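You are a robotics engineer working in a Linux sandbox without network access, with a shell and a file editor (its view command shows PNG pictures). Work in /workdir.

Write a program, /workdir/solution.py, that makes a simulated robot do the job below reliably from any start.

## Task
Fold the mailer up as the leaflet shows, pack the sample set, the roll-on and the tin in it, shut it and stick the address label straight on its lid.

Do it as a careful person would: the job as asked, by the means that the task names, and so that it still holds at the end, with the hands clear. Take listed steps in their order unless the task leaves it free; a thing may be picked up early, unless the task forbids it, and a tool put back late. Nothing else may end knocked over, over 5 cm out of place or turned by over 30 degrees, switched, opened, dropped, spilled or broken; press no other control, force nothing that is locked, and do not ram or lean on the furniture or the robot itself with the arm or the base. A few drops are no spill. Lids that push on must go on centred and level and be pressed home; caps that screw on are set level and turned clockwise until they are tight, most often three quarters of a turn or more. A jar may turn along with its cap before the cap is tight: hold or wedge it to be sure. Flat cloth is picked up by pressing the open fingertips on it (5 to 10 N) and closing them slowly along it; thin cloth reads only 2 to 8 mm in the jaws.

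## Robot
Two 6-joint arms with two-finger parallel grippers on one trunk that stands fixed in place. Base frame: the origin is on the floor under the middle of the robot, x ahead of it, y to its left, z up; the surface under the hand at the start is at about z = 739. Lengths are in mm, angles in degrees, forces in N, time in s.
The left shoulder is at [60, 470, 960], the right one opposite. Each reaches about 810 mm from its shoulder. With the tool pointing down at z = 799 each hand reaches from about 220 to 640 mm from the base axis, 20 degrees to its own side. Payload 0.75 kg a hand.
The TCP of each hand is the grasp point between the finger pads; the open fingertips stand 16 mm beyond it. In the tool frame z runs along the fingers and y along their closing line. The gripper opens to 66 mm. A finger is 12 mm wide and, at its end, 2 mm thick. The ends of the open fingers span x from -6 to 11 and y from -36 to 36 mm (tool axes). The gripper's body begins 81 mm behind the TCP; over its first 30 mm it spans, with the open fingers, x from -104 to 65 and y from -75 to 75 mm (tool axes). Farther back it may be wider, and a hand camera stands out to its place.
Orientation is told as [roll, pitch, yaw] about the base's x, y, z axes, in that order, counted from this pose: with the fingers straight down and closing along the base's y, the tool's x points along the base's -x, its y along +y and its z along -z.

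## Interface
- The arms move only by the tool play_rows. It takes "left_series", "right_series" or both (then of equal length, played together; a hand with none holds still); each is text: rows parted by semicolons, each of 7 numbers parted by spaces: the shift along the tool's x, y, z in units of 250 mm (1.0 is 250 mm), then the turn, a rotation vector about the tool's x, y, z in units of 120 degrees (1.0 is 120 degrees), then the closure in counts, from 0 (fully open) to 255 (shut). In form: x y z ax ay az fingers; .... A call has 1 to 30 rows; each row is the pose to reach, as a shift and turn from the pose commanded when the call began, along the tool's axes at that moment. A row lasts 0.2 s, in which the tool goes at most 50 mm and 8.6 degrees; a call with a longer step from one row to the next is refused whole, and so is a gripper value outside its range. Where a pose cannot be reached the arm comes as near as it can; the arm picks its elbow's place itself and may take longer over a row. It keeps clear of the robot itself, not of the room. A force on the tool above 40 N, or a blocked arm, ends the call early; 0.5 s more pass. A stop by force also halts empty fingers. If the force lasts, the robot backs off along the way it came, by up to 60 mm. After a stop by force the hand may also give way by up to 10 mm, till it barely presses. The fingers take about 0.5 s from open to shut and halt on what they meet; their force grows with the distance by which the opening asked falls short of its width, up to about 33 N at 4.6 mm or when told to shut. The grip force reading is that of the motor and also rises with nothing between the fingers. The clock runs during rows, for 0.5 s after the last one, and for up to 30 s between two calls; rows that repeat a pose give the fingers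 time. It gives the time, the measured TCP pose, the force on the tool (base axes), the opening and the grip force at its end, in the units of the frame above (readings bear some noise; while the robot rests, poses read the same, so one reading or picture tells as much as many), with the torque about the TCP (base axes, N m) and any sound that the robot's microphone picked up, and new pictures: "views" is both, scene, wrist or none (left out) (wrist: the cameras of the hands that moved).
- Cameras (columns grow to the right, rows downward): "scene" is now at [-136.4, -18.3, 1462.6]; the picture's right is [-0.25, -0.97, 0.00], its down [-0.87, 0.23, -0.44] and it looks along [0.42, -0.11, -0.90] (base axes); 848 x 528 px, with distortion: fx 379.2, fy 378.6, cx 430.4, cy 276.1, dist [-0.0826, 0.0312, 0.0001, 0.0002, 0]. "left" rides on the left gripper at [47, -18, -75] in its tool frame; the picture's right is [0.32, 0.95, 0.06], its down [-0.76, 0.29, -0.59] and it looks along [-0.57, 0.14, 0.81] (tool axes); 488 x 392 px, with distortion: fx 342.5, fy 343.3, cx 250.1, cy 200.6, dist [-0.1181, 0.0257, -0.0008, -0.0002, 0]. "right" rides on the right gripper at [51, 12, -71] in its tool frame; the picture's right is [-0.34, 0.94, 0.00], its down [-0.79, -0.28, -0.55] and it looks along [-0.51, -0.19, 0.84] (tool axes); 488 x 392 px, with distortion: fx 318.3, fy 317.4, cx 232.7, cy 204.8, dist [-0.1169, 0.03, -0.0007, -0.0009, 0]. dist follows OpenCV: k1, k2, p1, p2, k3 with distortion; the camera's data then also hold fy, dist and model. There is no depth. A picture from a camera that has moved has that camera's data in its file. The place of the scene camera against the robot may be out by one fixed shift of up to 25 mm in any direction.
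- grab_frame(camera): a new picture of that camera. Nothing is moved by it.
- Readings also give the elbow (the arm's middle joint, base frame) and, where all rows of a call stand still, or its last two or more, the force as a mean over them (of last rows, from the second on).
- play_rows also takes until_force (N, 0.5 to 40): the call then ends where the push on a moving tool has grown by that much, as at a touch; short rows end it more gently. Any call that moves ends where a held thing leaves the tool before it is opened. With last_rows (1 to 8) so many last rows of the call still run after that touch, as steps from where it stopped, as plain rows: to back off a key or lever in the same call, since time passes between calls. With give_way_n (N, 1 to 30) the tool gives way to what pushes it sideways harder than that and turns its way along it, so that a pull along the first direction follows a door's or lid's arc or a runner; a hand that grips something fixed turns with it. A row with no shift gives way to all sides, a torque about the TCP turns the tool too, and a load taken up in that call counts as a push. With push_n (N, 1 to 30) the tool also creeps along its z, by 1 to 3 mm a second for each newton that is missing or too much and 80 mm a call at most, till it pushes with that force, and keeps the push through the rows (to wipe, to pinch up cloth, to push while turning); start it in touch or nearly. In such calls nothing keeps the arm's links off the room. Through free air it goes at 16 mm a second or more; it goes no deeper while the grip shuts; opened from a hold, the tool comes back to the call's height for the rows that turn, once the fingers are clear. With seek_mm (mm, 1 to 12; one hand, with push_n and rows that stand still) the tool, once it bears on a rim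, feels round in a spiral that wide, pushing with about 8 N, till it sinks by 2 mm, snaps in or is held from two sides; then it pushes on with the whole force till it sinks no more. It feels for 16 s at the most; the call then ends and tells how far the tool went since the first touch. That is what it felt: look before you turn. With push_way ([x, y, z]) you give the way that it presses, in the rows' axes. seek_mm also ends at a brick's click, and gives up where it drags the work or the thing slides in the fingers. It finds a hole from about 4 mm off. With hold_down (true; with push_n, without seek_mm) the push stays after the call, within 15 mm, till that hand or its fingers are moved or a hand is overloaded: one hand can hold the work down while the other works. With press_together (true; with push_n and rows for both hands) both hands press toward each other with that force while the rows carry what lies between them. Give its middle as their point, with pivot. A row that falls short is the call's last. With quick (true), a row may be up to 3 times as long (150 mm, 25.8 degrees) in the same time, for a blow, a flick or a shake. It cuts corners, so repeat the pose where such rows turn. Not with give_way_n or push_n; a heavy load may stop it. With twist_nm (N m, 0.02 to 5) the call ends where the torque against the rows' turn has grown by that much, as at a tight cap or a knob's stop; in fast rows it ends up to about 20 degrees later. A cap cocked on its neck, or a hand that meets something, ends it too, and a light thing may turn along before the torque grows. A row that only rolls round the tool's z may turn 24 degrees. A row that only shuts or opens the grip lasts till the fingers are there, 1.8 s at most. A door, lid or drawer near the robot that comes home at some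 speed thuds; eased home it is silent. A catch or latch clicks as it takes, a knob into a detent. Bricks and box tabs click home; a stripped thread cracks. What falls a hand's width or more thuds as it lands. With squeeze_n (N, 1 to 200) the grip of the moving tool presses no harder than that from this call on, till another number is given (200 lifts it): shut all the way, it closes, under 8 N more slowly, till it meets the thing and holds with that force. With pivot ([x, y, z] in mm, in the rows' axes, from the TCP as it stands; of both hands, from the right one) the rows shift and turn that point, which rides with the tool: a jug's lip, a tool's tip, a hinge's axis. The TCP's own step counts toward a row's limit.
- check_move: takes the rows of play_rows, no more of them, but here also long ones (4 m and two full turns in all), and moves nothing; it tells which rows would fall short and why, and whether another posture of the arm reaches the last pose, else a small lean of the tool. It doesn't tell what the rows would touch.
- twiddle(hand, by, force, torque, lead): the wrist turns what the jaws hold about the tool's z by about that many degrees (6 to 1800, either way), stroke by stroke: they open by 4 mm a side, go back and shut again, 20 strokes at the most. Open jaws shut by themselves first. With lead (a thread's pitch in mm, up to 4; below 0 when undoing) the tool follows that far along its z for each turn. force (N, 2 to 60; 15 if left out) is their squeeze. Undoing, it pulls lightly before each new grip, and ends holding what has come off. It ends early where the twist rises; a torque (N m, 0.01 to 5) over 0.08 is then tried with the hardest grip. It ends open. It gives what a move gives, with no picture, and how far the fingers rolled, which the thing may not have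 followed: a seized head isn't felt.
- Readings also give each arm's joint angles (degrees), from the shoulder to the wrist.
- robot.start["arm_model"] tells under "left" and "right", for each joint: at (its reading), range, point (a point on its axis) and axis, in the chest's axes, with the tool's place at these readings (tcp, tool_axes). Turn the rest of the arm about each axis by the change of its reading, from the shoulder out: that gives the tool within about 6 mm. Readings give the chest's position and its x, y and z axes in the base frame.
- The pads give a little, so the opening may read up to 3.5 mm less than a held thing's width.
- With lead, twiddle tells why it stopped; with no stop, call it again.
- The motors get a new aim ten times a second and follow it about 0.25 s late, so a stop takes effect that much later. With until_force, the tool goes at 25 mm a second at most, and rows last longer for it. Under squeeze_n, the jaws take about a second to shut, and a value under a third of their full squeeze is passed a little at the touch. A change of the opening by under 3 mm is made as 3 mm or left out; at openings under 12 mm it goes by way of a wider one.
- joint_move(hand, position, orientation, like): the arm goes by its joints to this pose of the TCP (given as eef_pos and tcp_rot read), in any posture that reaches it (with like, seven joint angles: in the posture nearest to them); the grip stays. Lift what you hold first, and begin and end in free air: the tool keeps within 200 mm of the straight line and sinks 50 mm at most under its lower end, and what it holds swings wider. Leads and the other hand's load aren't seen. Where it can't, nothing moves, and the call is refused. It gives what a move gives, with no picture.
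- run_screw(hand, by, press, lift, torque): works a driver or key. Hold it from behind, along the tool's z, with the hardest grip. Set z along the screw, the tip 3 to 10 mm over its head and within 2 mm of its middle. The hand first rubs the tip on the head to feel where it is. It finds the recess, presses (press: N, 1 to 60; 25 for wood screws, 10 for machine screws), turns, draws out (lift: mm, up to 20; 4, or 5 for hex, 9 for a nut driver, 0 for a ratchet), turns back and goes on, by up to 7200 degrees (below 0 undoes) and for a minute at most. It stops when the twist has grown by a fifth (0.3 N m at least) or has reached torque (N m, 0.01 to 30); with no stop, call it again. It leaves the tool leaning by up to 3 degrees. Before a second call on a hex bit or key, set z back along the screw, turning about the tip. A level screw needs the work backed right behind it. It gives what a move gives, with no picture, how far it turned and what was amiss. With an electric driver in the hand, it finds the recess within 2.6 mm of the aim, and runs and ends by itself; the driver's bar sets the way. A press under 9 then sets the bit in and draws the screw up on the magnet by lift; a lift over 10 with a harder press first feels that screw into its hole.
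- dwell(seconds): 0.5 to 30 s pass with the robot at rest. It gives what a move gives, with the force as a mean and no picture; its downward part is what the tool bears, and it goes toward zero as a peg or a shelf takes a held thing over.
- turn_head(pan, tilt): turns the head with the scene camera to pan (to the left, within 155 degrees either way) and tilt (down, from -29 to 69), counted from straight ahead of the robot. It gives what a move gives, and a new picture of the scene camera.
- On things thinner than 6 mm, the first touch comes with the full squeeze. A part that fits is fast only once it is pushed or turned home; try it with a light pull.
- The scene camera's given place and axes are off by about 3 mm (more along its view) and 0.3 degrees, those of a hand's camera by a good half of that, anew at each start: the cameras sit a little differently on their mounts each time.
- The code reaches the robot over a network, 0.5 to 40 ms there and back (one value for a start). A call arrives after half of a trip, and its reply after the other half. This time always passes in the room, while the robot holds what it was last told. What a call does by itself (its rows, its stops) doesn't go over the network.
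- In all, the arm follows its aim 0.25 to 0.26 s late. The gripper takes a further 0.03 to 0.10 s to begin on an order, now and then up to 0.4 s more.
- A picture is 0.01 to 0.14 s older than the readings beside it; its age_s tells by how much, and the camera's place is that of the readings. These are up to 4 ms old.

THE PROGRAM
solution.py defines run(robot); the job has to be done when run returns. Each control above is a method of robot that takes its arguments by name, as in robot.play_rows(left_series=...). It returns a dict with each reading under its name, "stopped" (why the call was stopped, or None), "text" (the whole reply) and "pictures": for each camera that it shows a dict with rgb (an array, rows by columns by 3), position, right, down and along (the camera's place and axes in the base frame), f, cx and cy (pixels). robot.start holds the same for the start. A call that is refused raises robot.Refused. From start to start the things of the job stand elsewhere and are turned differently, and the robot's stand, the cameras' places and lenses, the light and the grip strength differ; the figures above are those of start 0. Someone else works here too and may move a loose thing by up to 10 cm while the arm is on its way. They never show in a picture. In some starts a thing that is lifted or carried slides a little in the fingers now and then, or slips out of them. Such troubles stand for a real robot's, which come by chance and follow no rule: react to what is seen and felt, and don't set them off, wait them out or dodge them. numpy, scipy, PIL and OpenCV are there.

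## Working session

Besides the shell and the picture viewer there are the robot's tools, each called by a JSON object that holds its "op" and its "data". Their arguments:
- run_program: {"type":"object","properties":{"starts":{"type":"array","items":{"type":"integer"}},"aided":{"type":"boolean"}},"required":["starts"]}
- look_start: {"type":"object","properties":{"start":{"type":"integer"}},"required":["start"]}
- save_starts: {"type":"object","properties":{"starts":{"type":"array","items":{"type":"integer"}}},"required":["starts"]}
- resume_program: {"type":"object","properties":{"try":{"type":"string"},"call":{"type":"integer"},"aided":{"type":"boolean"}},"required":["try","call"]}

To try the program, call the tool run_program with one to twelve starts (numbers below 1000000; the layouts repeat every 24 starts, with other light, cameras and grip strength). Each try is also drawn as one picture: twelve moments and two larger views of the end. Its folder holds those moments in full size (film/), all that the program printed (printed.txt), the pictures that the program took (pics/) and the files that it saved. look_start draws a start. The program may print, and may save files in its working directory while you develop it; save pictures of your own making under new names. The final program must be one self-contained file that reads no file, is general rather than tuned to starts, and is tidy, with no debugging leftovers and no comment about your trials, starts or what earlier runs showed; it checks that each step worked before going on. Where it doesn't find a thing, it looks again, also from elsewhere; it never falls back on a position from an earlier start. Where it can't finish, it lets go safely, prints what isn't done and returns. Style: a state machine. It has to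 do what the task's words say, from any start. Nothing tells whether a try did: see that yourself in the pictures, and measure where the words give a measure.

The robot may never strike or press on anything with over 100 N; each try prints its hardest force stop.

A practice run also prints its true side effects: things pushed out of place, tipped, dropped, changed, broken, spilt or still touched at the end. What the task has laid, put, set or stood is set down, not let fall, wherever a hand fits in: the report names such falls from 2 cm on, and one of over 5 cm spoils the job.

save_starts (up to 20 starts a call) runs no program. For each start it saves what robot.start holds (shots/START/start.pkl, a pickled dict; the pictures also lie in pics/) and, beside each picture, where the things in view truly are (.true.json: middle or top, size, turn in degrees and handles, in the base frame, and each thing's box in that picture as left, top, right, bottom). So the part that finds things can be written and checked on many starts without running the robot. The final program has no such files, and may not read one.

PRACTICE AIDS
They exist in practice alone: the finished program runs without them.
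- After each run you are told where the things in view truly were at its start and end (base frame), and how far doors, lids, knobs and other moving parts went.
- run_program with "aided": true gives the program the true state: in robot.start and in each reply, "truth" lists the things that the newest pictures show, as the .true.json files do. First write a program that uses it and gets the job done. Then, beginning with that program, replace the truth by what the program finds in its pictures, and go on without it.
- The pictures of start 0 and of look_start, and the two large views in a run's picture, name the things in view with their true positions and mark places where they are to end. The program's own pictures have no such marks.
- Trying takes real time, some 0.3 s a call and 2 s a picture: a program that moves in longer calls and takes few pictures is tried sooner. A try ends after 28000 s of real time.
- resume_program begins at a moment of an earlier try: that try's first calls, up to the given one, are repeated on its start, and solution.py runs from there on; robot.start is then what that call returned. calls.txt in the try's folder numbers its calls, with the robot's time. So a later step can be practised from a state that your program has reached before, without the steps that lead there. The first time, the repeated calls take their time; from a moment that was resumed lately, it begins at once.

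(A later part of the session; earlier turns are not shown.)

```bash
cd /workdir/dev && cat src/10_core.py src/15_pictures.py src/20_mailer.py
```

```text
import itertools
import math
import re
from collections import Counter
from dataclasses import dataclass, field, replace
from enum import Enum, IntEnum
from functools import cached_property

import cv2
import numpy as np
from scipy.ndimage import map_coordinates
from scipy.optimize import least_squares
from scipy.spatial.transform import Rotation

SIDES = {"left": 1, "right": -1}
TOOL_DOWN = np.diag([-1.0, 1.0, -1.0])
OTHER = {"left": "right", "right": "left"}
FULL_OPENING = 66.0
FINGERTIP = 16.0
ROUGH_TABLE_HEIGHT = 739.0
DECK_CORNER = (190, 600, 840)


# ---------------------------------------------------------------- geometry

def vec(*values):
    return np.array(values, float)


def unit(v):
    v = np.asarray(v, float)
    return v / np.linalg.norm(v)


def turn(axis, degrees):
    if isinstance(axis, str):
        axis = np.eye(3)["xyz".index(axis)]
    return cv2.Rodrigues(unit(axis) * math.radians(degrees))[0]


def pose(position=(0, 0, 0), axes=None):
    T = np.eye(4)
    T[:3, 3] = position
    if axes is not None:
        T[:3, :3] = axes
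    return T


def inverse(T):
    return pose(-T[:3, :3].T @ T[:3, 3], T[:3, :3].T)


def apply(T, points):
    return np.asarray(points, float) @ T[:3, :3].T + T[:3, 3]


def rotvec(R):
    return Rotation.from_matrix(R).as_rotvec(degrees=True)


def from_rotvec(v):
    return cv2.Rodrigues(np.radians(v))[0]


def nudged(T, change):
    return T @ pose(change[:3], from_rotvec(change[3:6]))


def spot(x, y, yaw=0.0):
    """A place on the table."""
    return pose((x, y, 0), turn("z", yaw))


def blend(A, B, t):
    swing = rotvec(A[:3, :3].T @ B[:3, :3])
    return pose(A[:3, 3] * (1 - t) + B[:3, 3] * t, A[:3, :3] @ from_rotvec(swing * t))


def gap(A, B):
    """Distance (mm) and angle (degrees) between two poses."""
    return np.linalg.norm(A[:3, 3] - B[:3, 3]), np.linalg.norm(rotvec(A[:3, :3].T @ B[:3, :3]))


def wrap(degrees, period=360.0):
    return (degrees + period / 2) % period - period / 2


def sin(degrees):
    return math.sin(math.radians(degrees))


def cos(degrees):
    return math.cos(math.radians(degrees))


def heading(direction):
    return math.degrees(math.atan2(direction[1], direction[0]))


def steps(first, last, step):
    return np.linspace(first, last, max(2, math.ceil(abs(last - first) / step) + 1))


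def read_pose(reply, side):
    axes = Rotation.from_euler("xyz", reply[side + "_tcp_rot"], degrees=True).as_matrix()
    return pose(reply[side + "_eef_pos"], axes @ TOOL_DOWN)


class Kinematics:
    """One arm's joints, from the model that the robot gives."""

    def __init__(self, start, side):
        model = start["arm_model"][side]
        chest = pose(start["chest position"], Rotation.from_matrix(np.array(start["chest axes"]).T).as_matrix())
        self.used = [i for i, (lo, hi) in enumerate(model["range"]) if hi > lo]
        self.at = np.array(model["at"])[self.used]
        self.range = np.array(model["range"])[self.used]
        self.points = apply(chest, np.array(model["point"])[self.used])
        self.axes = np.array([unit(chest[:3, :3] @ model["axis"][i]) for i in self.used])
        self.tool = chest @ pose(model["tcp"], Rotation.from_matrix(np.array(model["tool_axes"]).T).as_matrix())

    def forward(self, q):
        """The tool's pose, and each joint's point and axis."""
        M = np.eye(4)
        points, axes = [], []
        for point, axis, angle in zip(self.points, self.axes, np.radians(q - self.at)):
            points.append(apply(M, point))
            axes.append(M[:3, :3] @ axis)
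            R = cv2.Rodrigues(axis * angle)[0]
            M = M @ pose(point - R @ point, R)
        return M @ self.tool, np.array(points), np.array(axes)

    def solve(self, T, q):
        """Joint angles near q for a tool pose, and by how much they miss it."""
        q = np.array(q, float)
        for _ in range(60):
            now, points, axes = self.forward(q)
            miss = np.r_[T[:3, 3] - now[:3, 3], 200 * cv2.Rodrigues(T[:3, :3] @ now[:3, :3].T)[0].ravel()]
            if np.linalg.norm(miss) < 0.05:
                break
            J = np.vstack([np.cross(axes, now[:3, 3] - points).T, 200 * axes.T])
            step = np.degrees(np.linalg.solve(J.T @ J + 30 * np.eye(len(q)), J.T @ miss))
            q = np.clip(q + step * min(1, 20 / np.abs(step).max()), *self.range.T)
        return q, np.linalg.norm(miss)
# ---------------------------------------------------------------- pictures

class Picture:
    """One camera picture with its lens, its place and the maps in which edges are looked for."""

    def __init__(self, data):
        self.K = np.array([[data["f"], 0, data["cx"]], [0, data.get("fy", data["f"]), data["cy"]], [0, 0, 1.0]])
        self.dist = np.array(data.get("dist", np.zeros(5)), float)
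        axes = np.column_stack([data["right"], data["down"], data["along"]])
        self.T = pose(data["position"], Rotation.from_matrix(axes).as_matrix())
        red, green, blue = cv2.split(cv2.GaussianBlur(np.float32(data["rgb"]), (0, 0), 0.7) + 8)
        red, blue = (layer / np.median((layer / green)[np.abs(np.log(red / green)) < 0.18]) for layer in (red, blue))
        level = cv2.GaussianBlur((red + green + blue) / 3, (0, 0), 3)
        self.light = (red + green + blue) / 3
        self.level = level + 10
        self.pink = red - green
        self.green = np.maximum(green - (red + blue) / 2, 0)
        self.pale = self.green + self.light / 2
        self.card = (self.pink > 0.13 * self.light) & (self.pink > 13)
        dim = (self.light < 0.52 * np.percentile(self.light, 80)) & ~self.card
        self.dark = cv2.morphologyEx(np.uint8(dim), cv2.MORPH_OPEN, np.ones((4, 4)))
        spread = cv2.morphologyEx(cv2.merge([red, green, blue]), cv2.MORPH_GRADIENT, np.ones((3, 3))).max(2)
        self.busy = spread > 0.14 * self.level
        self.blocked = cv2.dilate(self.dark, np.ones((5, 5)))

    @property
    def eye(self):
        return self.T[:3, 3]

    def project(self, points):
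        p = apply(inverse(self.T), points)
        z = np.maximum(p[..., 2], 1.0)
        x, y = p[..., 0] / z, p[..., 1] / z
        k1, k2, p1, p2, _ = self.dist
        r2 = np.minimum(x * x + y * y, 3.0)
        g = 1 + k1 * r2 + k2 * r2 * r2
        xd = x * g + 2 * p1 * x * y + p2 * (r2 + 2 * x * x)
        yd = y * g + p1 * (r2 + 2 * y * y) + 2 * p2 * x * y
        return np.stack([self.K[0, 0] * xd + self.K[0, 2], self.K[1, 1] * yd + self.K[1, 2]], -1)

    def holds(self, px, margin=1):
        h, w = self.light.shape
        return (px[..., 0] >= margin) & (px[..., 0] <= w - 1 - margin) & (px[..., 1] >= margin) & (px[..., 1] <= h - 1 - margin)

    def at(self, layer, px):
        return map_coordinates(layer, [px[..., 1], px[..., 0]], np.float32, order=1, mode="nearest")

    def response(self, cue, px, outward):
        """How well the picture shows an edge of this kind at these pixels; a clear one gives 1 or more."""
        def step(layer):
            return self.at(layer, px - outward) - self.at(layer, px + outward)

        def groove(layer):
            near_bank, near, far, far_bank = (self.at(layer, px + shift * outward) for shift in (-2.5, -0.4, 0.4, 2.5))
            return np.minimum(near_bank, far_bank) - (near + far) / 2

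        measures = {
            Cue.CARD: lambda: step(self.pink) / 0.10,
            Cue.CUT: lambda: groove(self.pink) / 0.06,
            Cue.SHADE: lambda: np.abs(step(self.light)) / 0.14,
            Cue.CREASE: lambda: groove(self.light) / 0.04,
            Cue.GREEN: lambda: step(self.green) / 0.10,
            Cue.PALE: lambda: step(self.pale) / 0.10,
            Cue.BRIGHT: lambda: step(self.light) / 0.14,
            Cue.DARK: lambda: -step(self.light) / 0.30,
        }
        return measures[cue]() / self.at(self.level, px) * self.holds(px, 3)


class Cue(IntEnum):
    """How an edge shows: card against the room, cut card against card, a change of shade, a groove, a coloured rim."""

    HIDDEN, CARD, CUT, SHADE, CREASE, GREEN, PALE, BRIGHT, DARK = range(9)


class Sighting:
    """The points of a shape's edges that one picture should show."""

    def __init__(self, shape, picture):
        self.picture = picture
        points, along, outward = shape.edges()
        offsets, cues = shape.seen_in(picture)
        px = picture.project(points + offsets)
        self.shown = (cues != Cue.HIDDEN) & picture.holds(px, 3)
        self.offsets, self.cues, self.px = offsets[self.shown], cues[self.shown], px[self.shown]
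        points = (points + offsets)[self.shown]
        normals = (picture.project(points + along[self.shown]) - self.px)[:, ::-1] * (1, -1)
        sense = np.sum((picture.project(points + outward[self.shown]) - self.px) * normals, 1, keepdims=True)
        length = np.linalg.norm(normals, axis=1, keepdims=True) + 1e-9
        self.normals = np.where(sense < 0, -normals, normals) / length
        self.widths = np.where(np.isin(self.cues, (Cue.CREASE, Cue.CUT))[:, None], np.maximum(1, 1.4 * np.abs(sense) / length), 1)

    def search(self, reach):
        """How far across each edge (pixels) the picture shows it, and how clearly."""
        shifts = np.arange(-reach, reach + 0.1, 0.25)
        responses = np.zeros((len(self.px), len(shifts)))
        for cue in set(self.cues):
            these = self.cues == cue
            normals = self.normals[these, None]
            responses[these] = self.picture.response(cue, self.px[these, None] + normals * shifts[:, None], normals * self.widths[these, None])
        best = responses.argmax(1)
        return shifts[best], np.clip(responses.max(1), 0, 1) * np.where((best == 0) | (best == len(shifts) - 1), 0.3, 1)

    def shifts(self, shape):
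        """How far across each edge (pixels) a changed shape has it."""
        return np.sum((self.picture.project(shape.edges()[0][self.shown] + self.offsets) - self.px) * self.normals, 1)


@dataclass
class Fit:
    shape: object
    values: np.ndarray
    information: np.ndarray
    support: float


def fit_edges(build, spread, pictures, reaches=(6, 4, 3, 2, 2)):
    """Finds the values, each about 0 within its spread, for which the shape that they build matches the pictures."""
    spread = np.asarray(spread, float)
    values = np.zeros(len(spread))
    for reach in reaches:
        sightings = [Sighting(build(values), picture) for picture in pictures]
        found, clear = np.hstack([sighting.search(reach) for sighting in sightings])
        varied = [build(values + 0.1 * step) for step in np.eye(len(spread))]
        slopes = np.column_stack([np.concatenate([sighting.shifts(shape) for sighting in sightings]) / 0.1 for shape in varied])
        change = np.zeros(len(spread))
        for _ in range(6):
            weights = 0.5 * clear ** 2 / (1 + ((found - slopes @ change) / (reach / 4)) ** 2)
            information = slopes.T @ (slopes * weights[:, None])
            change = np.linalg.solve(information + np.diag(spread ** -2), slopes.T @ (weights * found) - values / spread ** 2)
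        values = values + change
    return Fit(build(values), values, information, float(np.sum(clear * (np.abs(found - slopes @ change) < 1.2)) / (len(found) + 1)))


def agreement(shape, pictures):
    """Grows with each point of the shape's edges that the pictures show, and falls with each that they do not."""
    return sum(np.sum(Sighting(shape, picture).search(1.25)[1] - 0.4) for picture in pictures)
# ---------------------------------------------------------------- the mailer's shape
# The mailer's own frame has its origin on the table under the middle of the floor,
# x toward the lid, y to the left and z up. Outlines are those of the flat blank.

CARD = 3.0
THUMB_NOTCH = 13.0


@dataclass
class Panel:
    parent: str
    hinge: np.ndarray
    outward: np.ndarray
    outline: np.ndarray

    @property
    def length(self):
        return np.ptp(self.outline @ self.outward[:2])

    @property
    def width(self):
        return np.ptp(self.outline @ self.outward[1::-1])

    def point(self, along, radius):
        """The point of the blank at this place along the crease and this far from it."""
        return np.where(self.outward[:2] == 0, along, (self.hinge + radius * self.outward)[:2])

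    def swing(self, degrees):
        R = turn(np.cross(self.outward, (0, 0, 1)), degrees)
        return pose(self.hinge - R @ self.hinge, R)


def make_panels():
    def panel(parent, hinge, outward, outline, mirror=(1, 1)):
        outline = np.array(outline, float) * mirror
        if cv2.contourArea(outline.astype(np.float32), True) < 0:
            outline = outline[::-1]
        return Panel(parent, vec(*vec(*hinge) * mirror, CARD / 2), vec(*vec(*outward) * mirror, 0), outline)

    def across(half):
        return half + [(x, -y) for x, y in half[::-1]]

    def along(half):
        return half + [(-x, y) for x, y in half[::-1]]

    panels = {
        "floor": panel("", (0, 0), (1, 0), across([(-58.8, 98.3), (58.8, 98.3)])),
        "front wall": panel("floor", (-58.8, 0), (-1, 0), across([(-58.8, 95), (-129.8, 95)])),
        "back wall": panel("floor", (58.8, 0), (1, 0), across([(58.8, 95), (129.8, 95)])),
        "lid": panel("back wall", (129.8, 0), (1, 0), across([(129.8, 87), (244.3, 87)])),
        "tuck flap": panel("lid", (244.3, 0), (1, 0), across([(244.3, 82.4), (290, 82.4), (302.5, 75), (308.8, 61)])),
    }
    ear = [(61.5, 95), (61.5, 150), (112, 150), (127, 123), (127.5, 95)]
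    wing = [(242, 87), (216, 149), (181, 149), (166, 139.5), (153, 128.3), (142.7, 116.3), (134.5, 101), (131, 87)]
    for side, s in SIDES.items():
        for name, parent, start, half in (("outer wall", "floor", 98.3, [(60.3, 98.3), (60.3, 169.2)]),
                                          ("wall top", side + " outer wall", 169.2, [(56.5, 169.2), (56.5, 176)]),
                                          ("inner wall", side + " wall top", 176, [(56, 176), (54, 246)])):
            panels[f"{side} {name}"] = panel(parent, (0, start), (0, 1), along(half), (1, s))
        panels[side + " front ear"] = panel("front wall", (61.5, 95), (0, 1), ear, (-1, s))
        panels[side + " back ear"] = panel("back wall", (61.5, 95), (0, 1), ear, (1, s))
        panels[side + " lid wing"] = panel("lid", (198, 87), (0, 1), wing, (1, s))
    return panels


PANELS = make_panels()


def outline_marks(outline, spacing):
    """Points along a counter-clockwise outline, with the directions along it and out of it."""
    marks = []
    for a, b in zip(outline, np.roll(outline, -1, 0)):
        count = max(1, round(np.linalg.norm(b - a) / spacing))
        x, y = unit(b - a)
        marks += [((*(a + (b - a) * (i + 0.5) / count), 0), (x, y, 0), (y, -x, 0)) for i in range(count)]
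    return np.array(marks).transpose(1, 0, 2)


def make_marks():
    """The marks on all panels' edges: where they are, whose they are, and which crease (if any) they lie on."""
    marks, owners, creases = [], [], []
    for i, (name, panel) in enumerate(PANELS.items()):
        own = outline_marks(panel.outline, 6)
        own = own[:, (own[0, :, 0] > -129) | (np.abs(own[0, :, 1]) > THUMB_NOTCH)]
        own[0, :, 2] = CARD / 2
        crease = np.full(own.shape[1], -1)
        for k, (other, joined) in enumerate(PANELS.items()):
            if joined.parent and name in (other, joined.parent):
                crease[np.abs((own[0] - joined.hinge) @ joined.outward) < 0.1] = k
        marks.append(own)
        owners.append(np.full(len(crease), i))
        creases.append(crease)
    return np.concatenate(marks, 1), np.concatenate(owners), np.concatenate(creases)


MARKS, MARK_OWNERS, MARK_CREASES = make_marks()


@dataclass
class Mailer:
    """Where the mailer lies and how far each of its creases is folded."""

    place: np.ndarray
    folds: dict = field(default_factory=lambda: dict.fromkeys(PANELS, 0.0))

    def folded(self, changes):
        return Mailer(self.place, {**self.folds, **changes})

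    def moved(self, place):
        return Mailer(place, self.folds)

    def frame(self, name):
        """Takes points of the flat blank to where this panel now has them."""
        panel = PANELS[name]
        return self.frame(panel.parent) @ panel.swing(self.folds[name]) if panel.parent else self.place

    @cached_property
    def frames(self):
        return np.array([self.frame(name) for name in PANELS])

    def edges(self):
        frames = self.frames[MARK_OWNERS]
        points, along, outward = np.einsum("nij,knj->kni", frames[:, :3, :3], MARKS)
        return points + frames[:, :3, 3], along, outward

    def corners(self):
        return [apply(frame, np.insert(panel.outline, 2, CARD / 2, 1)) for frame, panel in zip(self.frames, PANELS.values())]

    def first_hit(self, eye, points):
        """How far beyond each point (mm) the sight line through it first meets card."""
        nearest = np.full(len(points), np.inf)
        for frame, panel in zip(self.frames, PANELS.values()):
            start, rays = apply(inverse(frame), eye), (points - eye) @ frame[:3, :3]
            share = (CARD / 2 - start[2]) / np.where(rays[:, 2] == 0, 1e-9, rays[:, 2])
            normals = (np.roll(panel.outline, -1, 0) - panel.outline)[:, ::-1] * (1, -1)
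            inside = np.all((start + share[:, None] * rays)[:, :2] @ normals.T <= np.sum(panel.outline * normals, 1), 1)
            nearest = np.where(inside & (share > 0), np.minimum(nearest, share), nearest)
        return (nearest - 1) * np.linalg.norm(points - eye, axis=1)

    def seen_in(self, picture):
        """For each mark, the offset to the face of the card that is seen, and how its edge shows."""
        points, along, outward = self.edges()
        normals = self.frames[MARK_OWNERS, :3, 2]
        sight = picture.eye - points
        pixel = np.linalg.norm(sight, axis=1) / picture.K[0, 0]
        across = np.cross(sight, along)
        across *= (np.sign(np.sum(across * outward, 1)) / np.linalg.norm(across, axis=1))[:, None]
        cut, facing = MARK_CREASES < 0, np.sum(sight * outward, 1) > 0.4 * np.linalg.norm(sight, axis=1)
        flat = np.array(list(self.folds.values()))[MARK_CREASES] < 25
        cues = np.where(cut, np.where(facing, Cue.CUT, Cue.SHADE), np.where(flat, Cue.CREASE, Cue.SHADE))
        cues[np.isinf(self.first_hit(picture.eye, points + across * (2 + 1.5 * pixel[:, None])))] = Cue.CARD
        cues[self.first_hit(picture.eye, points - 1.5 * outward) < -4] = Cue.HIDDEN
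        cues[picture.at(picture.blocked, picture.project(points)) > 0.5] = Cue.HIDDEN
        face = np.sign(np.sum(normals * np.where((~cut & (cues == Cue.CARD))[:, None], across, sight), 1))
        return normals * (CARD / 2 * face * (cues != Cue.CUT))[:, None], cues
```

```bash
cd /workdir/dev && cat src/30_motion.py src/40_finding.py
```

```text
# ---------------------------------------------------------------- moving the arms

class Trouble(Exception):
    """A step did not work."""


class Refusal(Trouble):
    """The robot would not take a call."""


def check(condition, complaint):
    if not condition:
        raise Trouble(complaint)


Hold = Enum("Hold", "PRESS GRIP LABEL")
# Low and high corners of the gripper's rail, motor, two cameras and wrist, in the tool's axes.
HAND_BOXES = (((-22, -75, -97), (17, 75, -73)), ((-36, -50, -97), (0, 50, -85)), ((-117, -23, -135), (10, 23, -95)),
              ((38, -28, -95), (68, 28, -70)), ((-30, -30, -220), (30, 30, -135)))
HAND_BODY = np.concatenate([list(itertools.product(*map(steps, low, high, [14] * 3))) for low, high in HAND_BOXES])


def hand_points(opening):
    """Points all over the hand, in the tool's axes."""
    return np.concatenate([HAND_BODY, [(x * (6 + 0.35 * back), y * (opening / 2 + 2 + 0.35 * back), FINGERTIP - back)
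                                       for x in (-1, 0, 1) for y in (-1, 1) for back in range(0, 70, 11)]])


@dataclass
class Way:
    """A pose of the TCP, with the opening of the jaws and the force that the tool is to exert there."""

    pose: np.ndarray
    opening: float = 0.0
    push: np.ndarray = field(default_factory=lambda: np.zeros(3))

    def carried(self, T):
        return Way(T @ self.pose, self.opening, T[:3, :3] @ self.push)

    def shifted(self, shift):
        return Way(pose(shift) @ self.pose, self.opening)

    def raised(self, height):
        return self.shifted((0, 0, height))

    def withdrawn(self, distance):
        return self.shifted(-distance * self.pose[:3, 2])

    def opened(self, opening):
        return replace(self, opening=opening)

    def pushing(self, force):
        return replace(self, push=np.array(force, float))

    def toward(self, other, t):
        return Way(blend(self.pose, other.pose, t), self.opening + (other.opening - self.opening) * t,
                   self.push + (other.push - self.push) * t)


def attitude(spin=0.0, lean=0.0, toward=0.0):
    """Tool axes: pointing down, spun about the upright, the wrist then leant toward a compass heading."""
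    return turn((-sin(toward), cos(toward), 0), lean) @ turn("z", spin) @ TOOL_DOWN


def fingertip_at(point, axes, opening=0.0, finger=0):
    """The way that puts the end of one finger's pad (-1, +1), or the middle between them (0), on a point."""
    return Way(pose(point, axes) @ pose((0, -finger * opening / 2, -FINGERTIP)), opening)


class Arm:
    """One arm. Aims are true poses over the table; commands lead them by the sag and friction of the joints."""

    SAG = vec(0, 0.28, 0.1, 0, 0, 0)
    SAG_PER_LEVER = vec(0, 3.15, 2.45, 3.0, 1.6, 0)
    FRICTION = vec(0.32, 0.02, 0.36, 0.3, 0.2, 0.35)
    FRICTION_PER_LEVER = vec(0, 1.8, 0.75, 0, 0, 0)
    GIVE = vec(0.8, 0.2, 0.28, 0.7, 1.0, 5.0)

    def __init__(self, start, side):
        self.side = side
        self.joints = Kinematics(start, side)
        self.footing = pose((0, 0, -ROUGH_TABLE_HEIGHT))
        self.offsets = np.zeros(6)
        self.shoulder = self.joints.points[0, :2]
        self.hold = None
        self.read(start)
        self.camera = inverse(self.reading) @ Picture(start["pictures"][side]).T
        self.command = self.reading
        self.aim = Way(self.pose, self.opening)

    def read(self, reply):
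        self.reading = read_pose(reply, self.side)
        self.q = self.joints.solve(self.reading, np.array(reply[self.side + "_joint angles"])[self.joints.used])[0]
        self.force = np.array(reply[self.side + "_force"])
        self.opening = reply[self.side + "_opening"]

    def pose_at(self, q):
        return self.footing @ self.joints.forward(q + self.offsets)[0]

    @property
    def pose(self):
        return self.pose_at(self.q)

    @property
    def holding(self):
        """The command that keeps the arm where it is, as after a stop."""
        return self.joints.forward(self.q + self.lead(self.q, np.zeros(3))[0])[0]

    @property
    def lag(self):
        return self.pose[:3, 3] - self.aim.pose[:3, 3]

    def angles_for(self, T, near):
        q, miss = self.joints.solve(inverse(self.footing) @ T, near + self.offsets)
        return q - self.offsets, miss

    def lead(self, q, push):
        """How far the command has to lead each joint to stand at q, and how much more to move it."""
        tool, points, axes = self.joints.forward(q)
        speeds = np.cross(axes, tool[:3, 3] - points) / 1000
        wrist = np.cross(axes, points[4] - points)[:, 2] / 1000 * (np.arange(6) < 3)
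        lever = (wrist + speeds[:, 2]) / 2
        return (self.SAG + self.SAG_PER_LEVER * lever + self.GIVE * (speeds @ push),
                self.FRICTION + self.FRICTION_PER_LEVER * np.abs(lever))

    def commands(self, ways):
        q = self.q
        lead, friction = self.lead(q, self.aim.push)
        sense = np.clip((self.joints.solve(self.command, q)[0] - lead - q) / friction, -1, 1)
        before = self.angles_for(self.aim.pose, q)[0] + lead
        commands = []
        for way in ways:
            q, miss = self.angles_for(way.pose, q)
            if miss > 2:
                raise Trouble(f"the {self.side} arm does not reach {way.pose[:3, 3].round()}")
            lead, friction = self.lead(q, way.push)
            sense = np.clip(sense + (q + lead - before) / 0.12, -1, 1)
            before = q + lead
            low, high = self.joints.range.T
            commands.append(self.joints.forward(np.clip(before + friction * sense, low + 1, high - 1))[0])
        return commands

    def room(self, q, ways):
        """How far (degrees, up to 20) the joints stay from their limits when they follow these ways from q."""
        room, (low, high) = 20.0, self.joints.range.T
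        for way in in_rows({self.side: ways}, {self.side: ways[0]}, 400, 20)[self.side]:
            previous, (q, miss) = q, self.angles_for(way.pose, q)
            room = min(room, (q - low).min() - miss, (high - q).min() - miss, 80 - np.abs(q - previous).max(), 20 - 20 * miss)
            if room < 0:
                break
        return room

    def postures(self, ways):
        """Joint angles at the first of these ways from which all of them can be followed, each with its room."""
        for wrist in ((0, 50, 0), (0, 50, 120), (0, 50, -120), (0, -40, 0), (0, -40, 120), (0, -40, -120)):
            q = self.angles_for(ways[0].pose, vec(45, 35, 85, *wrist))[0]
            room = self.room(q, ways)
            if room > 1:
                yield q, room

    def can_follow(self, ways):
        return any(room > 2.5 for _, room in self.postures(ways))

    def posture_for(self, ways):
        postures = list(self.postures(ways))
        check(postures, f"the {self.side} arm has no posture for {ways[-1].pose[:3, 3].round()}")
        return max(postures, key=lambda posture: posture[1] - np.abs(posture[0] - self.q).max() / 40)[0]


def in_rows(paths, starts, speed, swing=6.5):
    """Cuts the paths of one or both hands, way by way in step, into rows of 0.2 s."""
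    rows = {side: [] for side in paths}
    last = dict(starts)
    for i in range(max(map(len, paths.values()))):
        goal = {side: path[min(i, len(path) - 1)] for side, path in paths.items()}
        count = 1
        for side in paths:
            distance, angle = gap(last[side].pose, goal[side].pose)
            count = max(count, math.ceil(distance / (0.2 * speed) - 0.01), math.ceil(angle / swing - 0.01))
        for side in paths:
            rows[side] += [last[side].toward(goal[side], (k + 1) / count) for k in range(count)]
        last = goal
    return rows


class Rig:
    """Both arms, and the calls that move them."""

    def __init__(self, robot):
        self.robot = robot
        self.arms = {side: Arm(robot.start, side) for side in SIDES}
        self.reply = robot.start
        self.clicks = 0

    def call(self, control, **arguments):
        try:
            self.reply = getattr(self.robot, control)(**arguments)
        except self.robot.Refused as refusal:
            raise Refusal(f"{control} was refused: {refusal}") from None
        self.clicks += str(self.reply.get("heard")).count("click")
        for side, arm in self.arms.items():
            if side + "_eef_pos" in self.reply:
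                arm.read(self.reply)
        return self.reply

    def wait(self, seconds):
        self.call("dwell", seconds=seconds)

    def move(self, side, *ways, speed=160, **options):
        self.move_both({side: ways}, speed, **options)

    def move_both(self, paths, speed=160, **options):
        aims = in_rows(paths, {side: self.arms[side].aim for side in paths}, speed)
        rows = {side: [Way(T, way.opening) for T, way in zip(self.arms[side].commands(ways), ways)] for side, ways in aims.items()}
        while all(rows.values()):
            rows = in_rows(rows, {side: Way(self.arms[side].command, self.arms[side].aim.opening) for side in paths}, 240, 8.4)
            done = self.play({side: ways[:30] for side, ways in rows.items()}, options)
            rows = {side: ways[done:] for side, ways in rows.items()}
        for side, ways in aims.items():
            self.arms[side].aim = ways[-1]

    def play(self, rows, options):
        """Plays rows of commands and tells how many were played; card sliding out of the jaws only interrupts them."""
        series = {}
        for side, ways in rows.items():
            lines = []
            for way in ways:
                step = inverse(self.arms[side].command) @ way.pose
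                numbers = np.r_[step[:3, 3] / 250, rotvec(step[:3, :3]) / 120]
                closure = round(255 * (1 - np.clip(way.opening / FULL_OPENING, 0, 1)))
                lines.append(" ".join(f"{number:.6f}" for number in numbers) + f" {closure}")
            series[side + "_series"] = ";".join(lines)
        reply = self.call("play_rows", **series, **options)
        stopped = reply["stopped"] or next((key for key in reply if "out of reach" in key), None)
        row = re.search(r"stopped in row (\d+)", stopped or "")
        done = min(int(row[1]), len(lines)) if row else len(lines)
        for side, ways in rows.items():
            arm = self.arms[side]
            arm.command = arm.holding if stopped else ways[-1].pose
            arm.aim = Way(arm.pose, ways[done - 1].opening)
        if stopped and "left the tool" not in stopped:
            raise Trouble(f"the move was stopped: {stopped}")
        return done

    def swing(self, side, ways):
        """Goes through free air to the first of these ways, in a posture that suits all of them."""
        arm = self.arms[side]
        start, goal = arm.q, arm.posture_for(ways)
        try:
            self.move_joints(side, goal)
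        except Refusal:
            for share in (0.3, 0.7, 1.0):
                self.move_joints(side, start + share * (goal - start))
        arm.aim = Way(ways[0].pose, arm.aim.opening)

    def move_joints(self, side, q):
        arm = self.arms[side]
        q = np.clip(q + arm.lead(q, np.zeros(3))[0], *(arm.joints.range + (1, -1)).T)
        command = arm.joints.forward(q)[0]
        like = np.zeros(7)
        like[arm.joints.used] = q
        orientation = Rotation.from_matrix(command[:3, :3] @ TOOL_DOWN).as_euler("xyz", degrees=True)
        reply = self.call("joint_move", hand=side, position=command[:3, 3].tolist(), orientation=orientation.tolist(),
                          like=like.tolist())
        arm.command = arm.holding if reply["stopped"] else command
        arm.aim = Way(arm.pose, arm.aim.opening)
        if reply["stopped"]:
            raise Trouble(f"the move was stopped: {reply['stopped']}")
# ---------------------------------------------------------------- finding things in pictures

class Grid:
    """Points over a part of the table. Rows follow x and columns y."""

    def __init__(self, low, high, step):
        self.low, self.step = vec(*low), step
        self.xy = np.stack(np.meshgrid(*(np.arange(a, b, step) for a, b in zip(low, high)), indexing="ij"), -1)

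    def points(self, z=0.0):
        return np.insert(self.xy.astype(float), 2, z, -1)

    def cover(self, polygons):
        mask = np.zeros(self.xy.shape[:2], np.uint8)
        for corners in polygons:
            cells = ((np.asarray(corners)[:, :2] - self.low) / self.step)[:, ::-1]
            cv2.fillConvexPoly(mask, cv2.convexHull(np.clip(cells, -9999, 9999).round().astype(np.int32)), 1)
        return mask


def rectangle(length, width):
    return np.array([(1, 1), (-1, 1), (-1, -1), (1, -1)]) * (length / 2, width / 2)


@dataclass
class Solid:
    """A flat-topped thing: a box, a round tin, or the label on its feeder."""

    size: np.ndarray
    height: float
    rim: Cue
    foot: Cue = Cue.HIDDEN
    round: bool = False
    place: np.ndarray = field(default_factory=lambda: np.eye(4))

    @property
    def outline(self):
        if self.round:
            return self.size[0] / 2 * np.array([(cos(angle), sin(angle)) for angle in range(0, 360, 10)])
        return rectangle(*self.size)

    def corners(self, z=0.0):
        return apply(self.place, np.insert(self.outline, 2, z, 1))

    def edges(self):
        """Marks along the top's outline, then along the foot's."""
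        first = self.corners()
        second = np.roll(first, -1, 0)
        count = 36 // len(first)
        foot = np.concatenate([first + (second - first) * (i + 1) / (count + 1) for i in range(count)])
        along = np.tile((second - first) / np.linalg.norm(second - first, axis=1, keepdims=True), (2 * count, 1))
        return np.concatenate([foot + (0, 0, self.height), foot]), along, np.cross(along, (0, 0, 1))

    def seen_in(self, picture):
        points, _, outward = self.edges()
        near = np.sum((picture.eye - points) * outward, 1) > 0.1 * np.linalg.norm(picture.eye - points, axis=1)
        top = np.arange(len(points)) < len(points) / 2
        return np.zeros_like(points), np.where(top, np.where(near, Cue.BRIGHT, self.rim), np.where(near, self.foot, Cue.HIDDEN))

    def varied(self, change):
        return replace(self, place=self.place @ spot(*change[:3]), size=self.size + change[3:5], height=self.height + change[5])


GOODS = {
    "sample set": Solid(vec(85, 52), 16, Cue.SHADE, Cue.DARK),
    "roll-on": Solid(vec(91, 30), 16, Cue.PALE, Cue.GREEN),
    "tin": Solid(vec(49, 49), 16, Cue.BRIGHT, round=True),
}
LABEL = Solid(vec(80, 56), 75.5, Cue.BRIGHT)


def solid_candidates(solid, picture, grid, count):
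    """The places on the grid at which the picture shows most of the solid's outline."""
    toward_eye = picture.eye[:2] - grid.xy
    levels = [(grid.points(z), cue) for z, cue in ((solid.height, solid.rim), (0, solid.foot)) if cue]
    levels = [(picture.project(points), [picture.project(points + step) for step in grid.step * np.eye(3)[:2]], cue) for points, cue in levels]
    margin = math.ceil(np.linalg.norm(solid.size) / 2 / grid.step)
    shown = []
    for angle in range(0, 360, 15):
        responses = [picture.response(cue, px, (by_x - px) * cos(angle) + (by_y - px) * sin(angle)) for px, (by_x, by_y), cue in levels]
        response = np.where(toward_eye @ (cos(angle), sin(angle)) > 0, responses[-1], responses[0])
        shown.append(np.pad(np.clip(response, -0.5, 1), margin))
    rows, columns = grid.xy.shape[:2]
    yaws = [0] if solid.round else range(-90, 90, 5)
    scores = np.zeros((len(yaws), rows, columns), np.float32)
    for score, yaw in zip(scores, yaws):
        points, _, outward = replace(solid, place=spot(0, 0, yaw)).edges()
        for (i, j), direction in zip((points[points[:, 2] == 0, :2] / grid.step).round().astype(int) + margin, outward):
            score += shown[round(heading(direction) / 15) % len(shown)][i:i + rows, j:j + columns]
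    best, candidates = scores.max(0), []
    for _ in range(count):
        cell = np.unravel_index(best.argmax(), best.shape)
        candidates.append(replace(solid, place=spot(*grid.xy[cell], yaws[scores[(slice(None), *cell)].argmax()])))
        best[np.linalg.norm(grid.xy - grid.xy[cell], axis=-1) < 15] = 0
    return candidates


def fit_solid(solid, picture):
    """Fits a solid to the picture. Its support also tells how plain the surface is on which it is seen."""
    pixel = np.linalg.norm(solid.place[:3, 3] - picture.eye) / picture.K[0, 0]
    reaches = [max(2, round(millimetres / pixel)) for millimetres in (5, 4, 2.5, 2)]
    fit = fit_edges(solid.varied, [5, 5, 5, *(0.03 * solid.size), 0.5], [picture], reaches)
    points, _, outward = fit.shape.edges()
    outermost = (np.sum((picture.eye - points) * outward, 1) > 0) == (np.arange(len(points)) >= len(points) / 2)
    around = picture.project(points + outward * (4 + 2 * pixel))[outermost]
    return replace(fit, support=fit.support * (1 - 0.5 * np.mean(picture.at(picture.busy, around))))


def match_outline(mailer, picture, yaws, reach):
    """Shifts and turns the mailer over the table till it best covers the card in the picture."""
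    span, step = 440, 4
    middle = apply(mailer.place, (110, 0, 0))[:2]
    points = Grid(middle - span - reach, middle + span + reach - 1, step).points()
    px = picture.project(points)
    near = (picture.eye[2] / np.linalg.norm(points - picture.eye, axis=-1)) ** 2 * ((points - picture.eye) @ picture.T[:3, 2] > 20)
    votes = np.float32((2 * picture.at(picture.card, px) - 1) * (1 - picture.at(picture.dark, px)) * picture.holds(px) * near)
    matches = []
    for yaw in yaws:
        turned = mailer.moved(mailer.place @ spot(0, 0, yaw))
        shadows = [picture.eye + (corners - picture.eye) * picture.eye[2] / np.maximum(picture.eye[2] - corners[:, 2:], 1)
                   for corners in turned.corners()]
        cover = np.float32(Grid(middle - span, middle + span - 1, step).cover(shadows))
        _, score, _, cell = cv2.minMaxLoc(cv2.matchTemplate(votes, cover, cv2.TM_CCORR))
        matches.append((score, turned.moved(spot(*(vec(*cell)[::-1] * step - reach)) @ turned.place)))
    return max(matches, key=lambda match: match[0])[1]


def find_line(picture, middle, direction, length, offsets):
    """The clearest straight edge on the table near this direction, as a frame whose x runs along it, and its clarity."""
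    lines = []
    for yaw in np.arange(direction - 10, direction + 10, 0.25):
        frame = spot(*middle, yaw)
        points = apply(frame, Grid((-length / 2, offsets[0]), (length / 2, offsets[1]), 2).points())
        px = picture.project(points)
        response = picture.response(Cue.BRIGHT, px, picture.project(points + 3 * frame[:3, 1]) - px)
        response = np.clip(response, -0.3, 0.3) * (picture.at(picture.blocked | picture.card, px) == 0)
        clarity = np.mean([np.abs(part.mean(0)) for part in np.array_split(response, 8)], 0)
        lines.append((frame @ spot(0, offsets[0] + 2 * clarity.argmax()), clarity.max()))
    return max(lines, key=lambda line: line[1])


def fit_mailer(mailer, pictures, loose=(), reaches=(6, 4, 3, 2, 2)):
    """Fits the mailer's place and folds to the pictures; the loose folds are the least well known."""
    def build(change):
        folds = {name: mailer.folds[name] + more for name, more in zip(PANELS, change[3:])}
        return Mailer(mailer.place @ spot(*change[:3]), folds)

    return fit_edges(build, [8, 8, 4] + [6 if name in loose else 2 for name in PANELS], pictures, reaches)


def sweep_fold(mailer, pictures, name):
    """The mailer with this fold at the angle that the pictures bear out best."""
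    now = mailer.folds[name]
    tried = [mailer.folded({name: angle}) for angle in (now, *np.arange(-24 if "ear" in name else 0, 135, 3))]
    return max(tried, key=lambda shape: agreement(shape, pictures) - 0.06 * abs(shape.folds[name] - now))


def fit_camera(picture, blank, spread, reaches):
    """Puts the picture's camera where the blank shows it to be. A seventh value of the spread lets the blank turn."""
    given = picture.T
    fit = fit_edges(lambda change: blank.moved(given @ inverse(nudged(given, change)) @ blank.place @ spot(0, 0, sum(change[6:]))),
                    spread, [picture], reaches)
    picture.T = nudged(given, fit.values)
    return fit


def calibrate(arm, sights):
    """Sets the arm's joint offsets, footing and camera mount from where its camera was seen to be. Gives the misfit."""
    offsets, footing, camera, middle = arm.offsets, arm.footing, arm.camera, spot(350, 0)
    spread = np.r_[[2.0] * 6, 15, 15, 15, 0.15, 0.15, 0.3, 1.5, 1.5, 2, 0.2, 0.2, 0.2]
    floor = np.diag([0.3, 0.3, 0.3, 0.1, 0.1, 0.1]) ** 2
    weights = [np.linalg.cholesky(np.linalg.inv(2 * np.linalg.inv(information + 1e-4 * np.eye(6)) + floor)).T for _, _, information in sights]

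    def misfits(change):
        arm.offsets = offsets + change[:6]
        arm.footing = nudged(middle, change[6:]) @ inverse(middle) @ footing
        arm.camera = nudged(camera, change[12:])
        errors = [inverse(seen) @ arm.pose_at(q) @ arm.camera for q, seen, _ in sights]
        return np.concatenate([W @ np.r_[error[:3, 3], rotvec(error[:3, :3])] for W, error in zip(weights, errors)] + [change / spread])

    remaining = misfits(least_squares(misfits, np.zeros(len(spread)), loss="soft_l1", f_scale=2, x_scale=spread).x)
    arm.aim = Way(arm.pose, arm.aim.opening)
    return np.median(np.abs(remaining))


def track_mailer(mailer, pictures, loose):
    """The mailer as the pictures (the last of them the scene's) now show it."""
    for name in loose:
        mailer = sweep_fold(mailer, pictures, name)
    return fit_mailer(mailer, pictures, loose).shape
```

```bash
cd /workdir/dev && cat src/50_eyes.py
```

```text
# ---------------------------------------------------------------- keeping track of things

GOODS_AREA = Grid((190, -300), (660, 440), 2.5)
LABEL_AREA = Grid((250, -650), (700, -150), 2.5)
HEAD_POSES = ((0, 55), (-12, 60), (12, 50))
# The left hand's spin, lean and heading of lean, the point of the blank that its camera looks at, and the distance.
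CALIBRATION_VIEWS = (
    (0, 28, 90, 60, 130, 300), (0, 0, 0, 120, 110, 230), (0, 52, 90, 90, 90, 270), (-45, 45, 70, 150, 100, 240),
    (-90, 50, 90, 60, 110, 240), (-90, 20, 60, 120, 110, 200), (-90, 0, 0, 60, 150, 200), (90, 25, 90, 60, 60, 260),
    (180, 25, 90, 20, 160, 220), (180, 50, 90, 40, 100, 260), (180, 25, 180, 120, 110, 240))


class Eyes:
    """What the cameras have shown of the mailer, the goods, the label and the table."""

    def __init__(self, rig):
        self.rig = rig
        self.scene = pose((0, 0, -ROUGH_TABLE_HEIGHT))
        self.mailer = Mailer(spot(320, 0))
        self.goods, self.packed = {}, {}
        self.label = self.table_edge = self.leaflet = None

    def picture(self, camera):
        arm = self.rig.arms.get(camera)
        if arm:
            self.rig.wait(0.5)
        picture = Picture(self.rig.call("grab_frame", camera=camera)["pictures"][camera])
        picture.T = arm.pose @ arm.camera if arm else self.scene @ picture.T
        return picture

    def find_blank(self):
        """Finds the flat mailer, and by it where the scene camera is over the table."""
        for pan, tilt in HEAD_POSES:
            self.rig.call("turn_head", pan=pan, tilt=tilt)
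            picture = self.picture("scene")
            given = picture.T
            blank = match_outline(Mailer(spot(320, 0)), picture, range(-60, 61, 4), 320)
            fit = fit_camera(picture, blank, [20, 20, 20, 0.25, 0.25, 0.25, 4], (8, 6, 4, 3, 2, 2))
            if fit.support > 0.5:
                self.scene = picture.T @ inverse(given) @ self.scene
                self.mailer = blank.moved(blank.place @ spot(0, 0, fit.values[6]))
                return
        raise Trouble("the flat mailer is not seen")

    def sight_blank(self, side):
        """Looks at the blank from many postures of an arm. Gives the joint angles and camera poses."""
        arm, s, sights = self.rig.arms[side], SIDES[side], []
        for spin, lean, toward, u, v, distance in CALIBRATION_VIEWS:
            axes = attitude(s * spin, lean, s * toward)
            position = apply(self.mailer.place, (u, s * v, 0)) - axes @ (distance * vec(-sin(21), 0, cos(21)) + arm.camera[:3, 3])
            way = Way(pose(np.maximum(position, (290, -999, 116)), axes), FULL_OPENING)
            try:
                if arm.room(arm.q, [arm.aim, way]) < 5:
                    self.rig.move(side, arm.aim.raised(60))
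                    self.rig.swing(side, [Way(pose((340, s * 280, 240), axes), FULL_OPENING), way])
                self.rig.move(side, way)
            except Trouble:
                continue
            picture = self.picture(side)
            picture.T = self.mailer.place @ inverse(match_outline(self.mailer, picture, range(-8, 9, 4), 48).place) @ picture.T
            for reaches in ((20, 14, 10, 6), (5, 4, 3)):
                fit = fit_camera(picture, self.mailer, [20, 20, 20, 4, 4, 4], reaches)
            if fit.support > 0.45:
                sights.append((arm.q, picture.T, fit.information))
        self.rig.move(side, Way(pose((340, s * 330, 240), arm.aim.pose[:3, :3]), FULL_OPENING))
        return sights

    def calibrate_arms(self):
        """Measures both arms against the blank, then lays the table's frame as near to the base frame as they allow."""
        arms = self.rig.arms.values()
        for arm in arms:
            sights = self.sight_blank(arm.side)
            check(len(sights) >= 6 and calibrate(arm, sights) < 0.8, f"the {arm.side} camera's views of the blank do not agree")
        shift = spot(*-np.mean([apply(arm.footing, (350, 0, ROUGH_TABLE_HEIGHT))[:2] - (350, 0) for arm in arms], 0))
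        self.scene, self.mailer = shift @ self.scene, self.mailer.moved(shift @ self.mailer.place)
        for arm in arms:
            arm.footing, arm.aim = shift @ arm.footing, arm.aim.carried(shift)
        measured = self.mailer.place
        check(gap(self.observe().place, measured)[0] < 3, "the blank has moved while the arms were measured against it")

    def search(self, solid, picture, grid, count=4):
        """The best fit of a solid within a part of the table, if it is good enough."""
        fits = [fit_solid(candidate, picture) for candidate in solid_candidates(solid, picture, grid, count)]
        best = max(fits, key=lambda fit: fit.support)
        return best.shape if best.support > 0.52 else None

    def seek(self, name, solid, grid):
        """Finds a solid with the scene camera, turning the head where the first picture does not show it."""
        found = self.search(solid, self.picture("scene"), grid)
        for pan, tilt in HEAD_POSES[::-1] if not found else ():
            self.rig.call("turn_head", pan=pan, tilt=tilt)
            found = self.search(solid, self.picture("scene"), grid, 8) or found
        check(found, f"the {name} is not seen")
        return found

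    def survey_table(self):
        self.goods = {name: self.seek(name, solid, GOODS_AREA) for name, solid in GOODS.items()}
        self.label = self.seek("label", LABEL, LABEL_AREA)
        picture = self.picture("scene")
        x, y, _ = np.concatenate([*self.mailer.corners(), *(solid.corners() for solid in self.goods.values())]).max(0)
        edge, clarity = find_line(picture, (450, 0), 0, 400, (y - 20, 500))
        self.table_edge = edge if clarity > 0.19 else spot(450, y + 10)
        foot, clarity = find_line(picture, (0, -40), -90, 300, (x - 20, 740))
        self.leaflet = foot if clarity > 0.19 else spot(x + 15, 0, -90)

    def expect(self, folds):
        self.mailer = self.mailer.folded(folds)

    def observe(self, side=None, *loose):
        """Looks at the mailer with the scene camera and one hand's. The loose folds may be at any angle."""
        pictures = [self.picture(camera) for camera in (side, "scene") if camera]
        self.mailer = track_mailer(self.mailer, pictures, loose)
        return self.mailer

    def obstacles(self):
        """Boxes (frame, low and high corner) round the robot's deck, the leaflet, the mailer's panels and the goods."""
        boxes = {"deck": (self.rig.arms["left"].footing, (0, -600, 0), DECK_CORNER),
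                 "leaflet": (self.leaflet @ pose(axes=turn("x", -20)), (-600, 0, -50), (600, 200, 400))}
        for frame, (name, panel) in zip(self.mailer.frames, PANELS.items()):
            boxes[name] = (frame, (*panel.outline.min(0), 0), (*panel.outline.max(0), CARD))
        for name, solid in self.goods.items():
            boxes[name] = (solid.place, (*-solid.size / 2, 0), (*solid.size / 2, solid.height))
        return boxes
```

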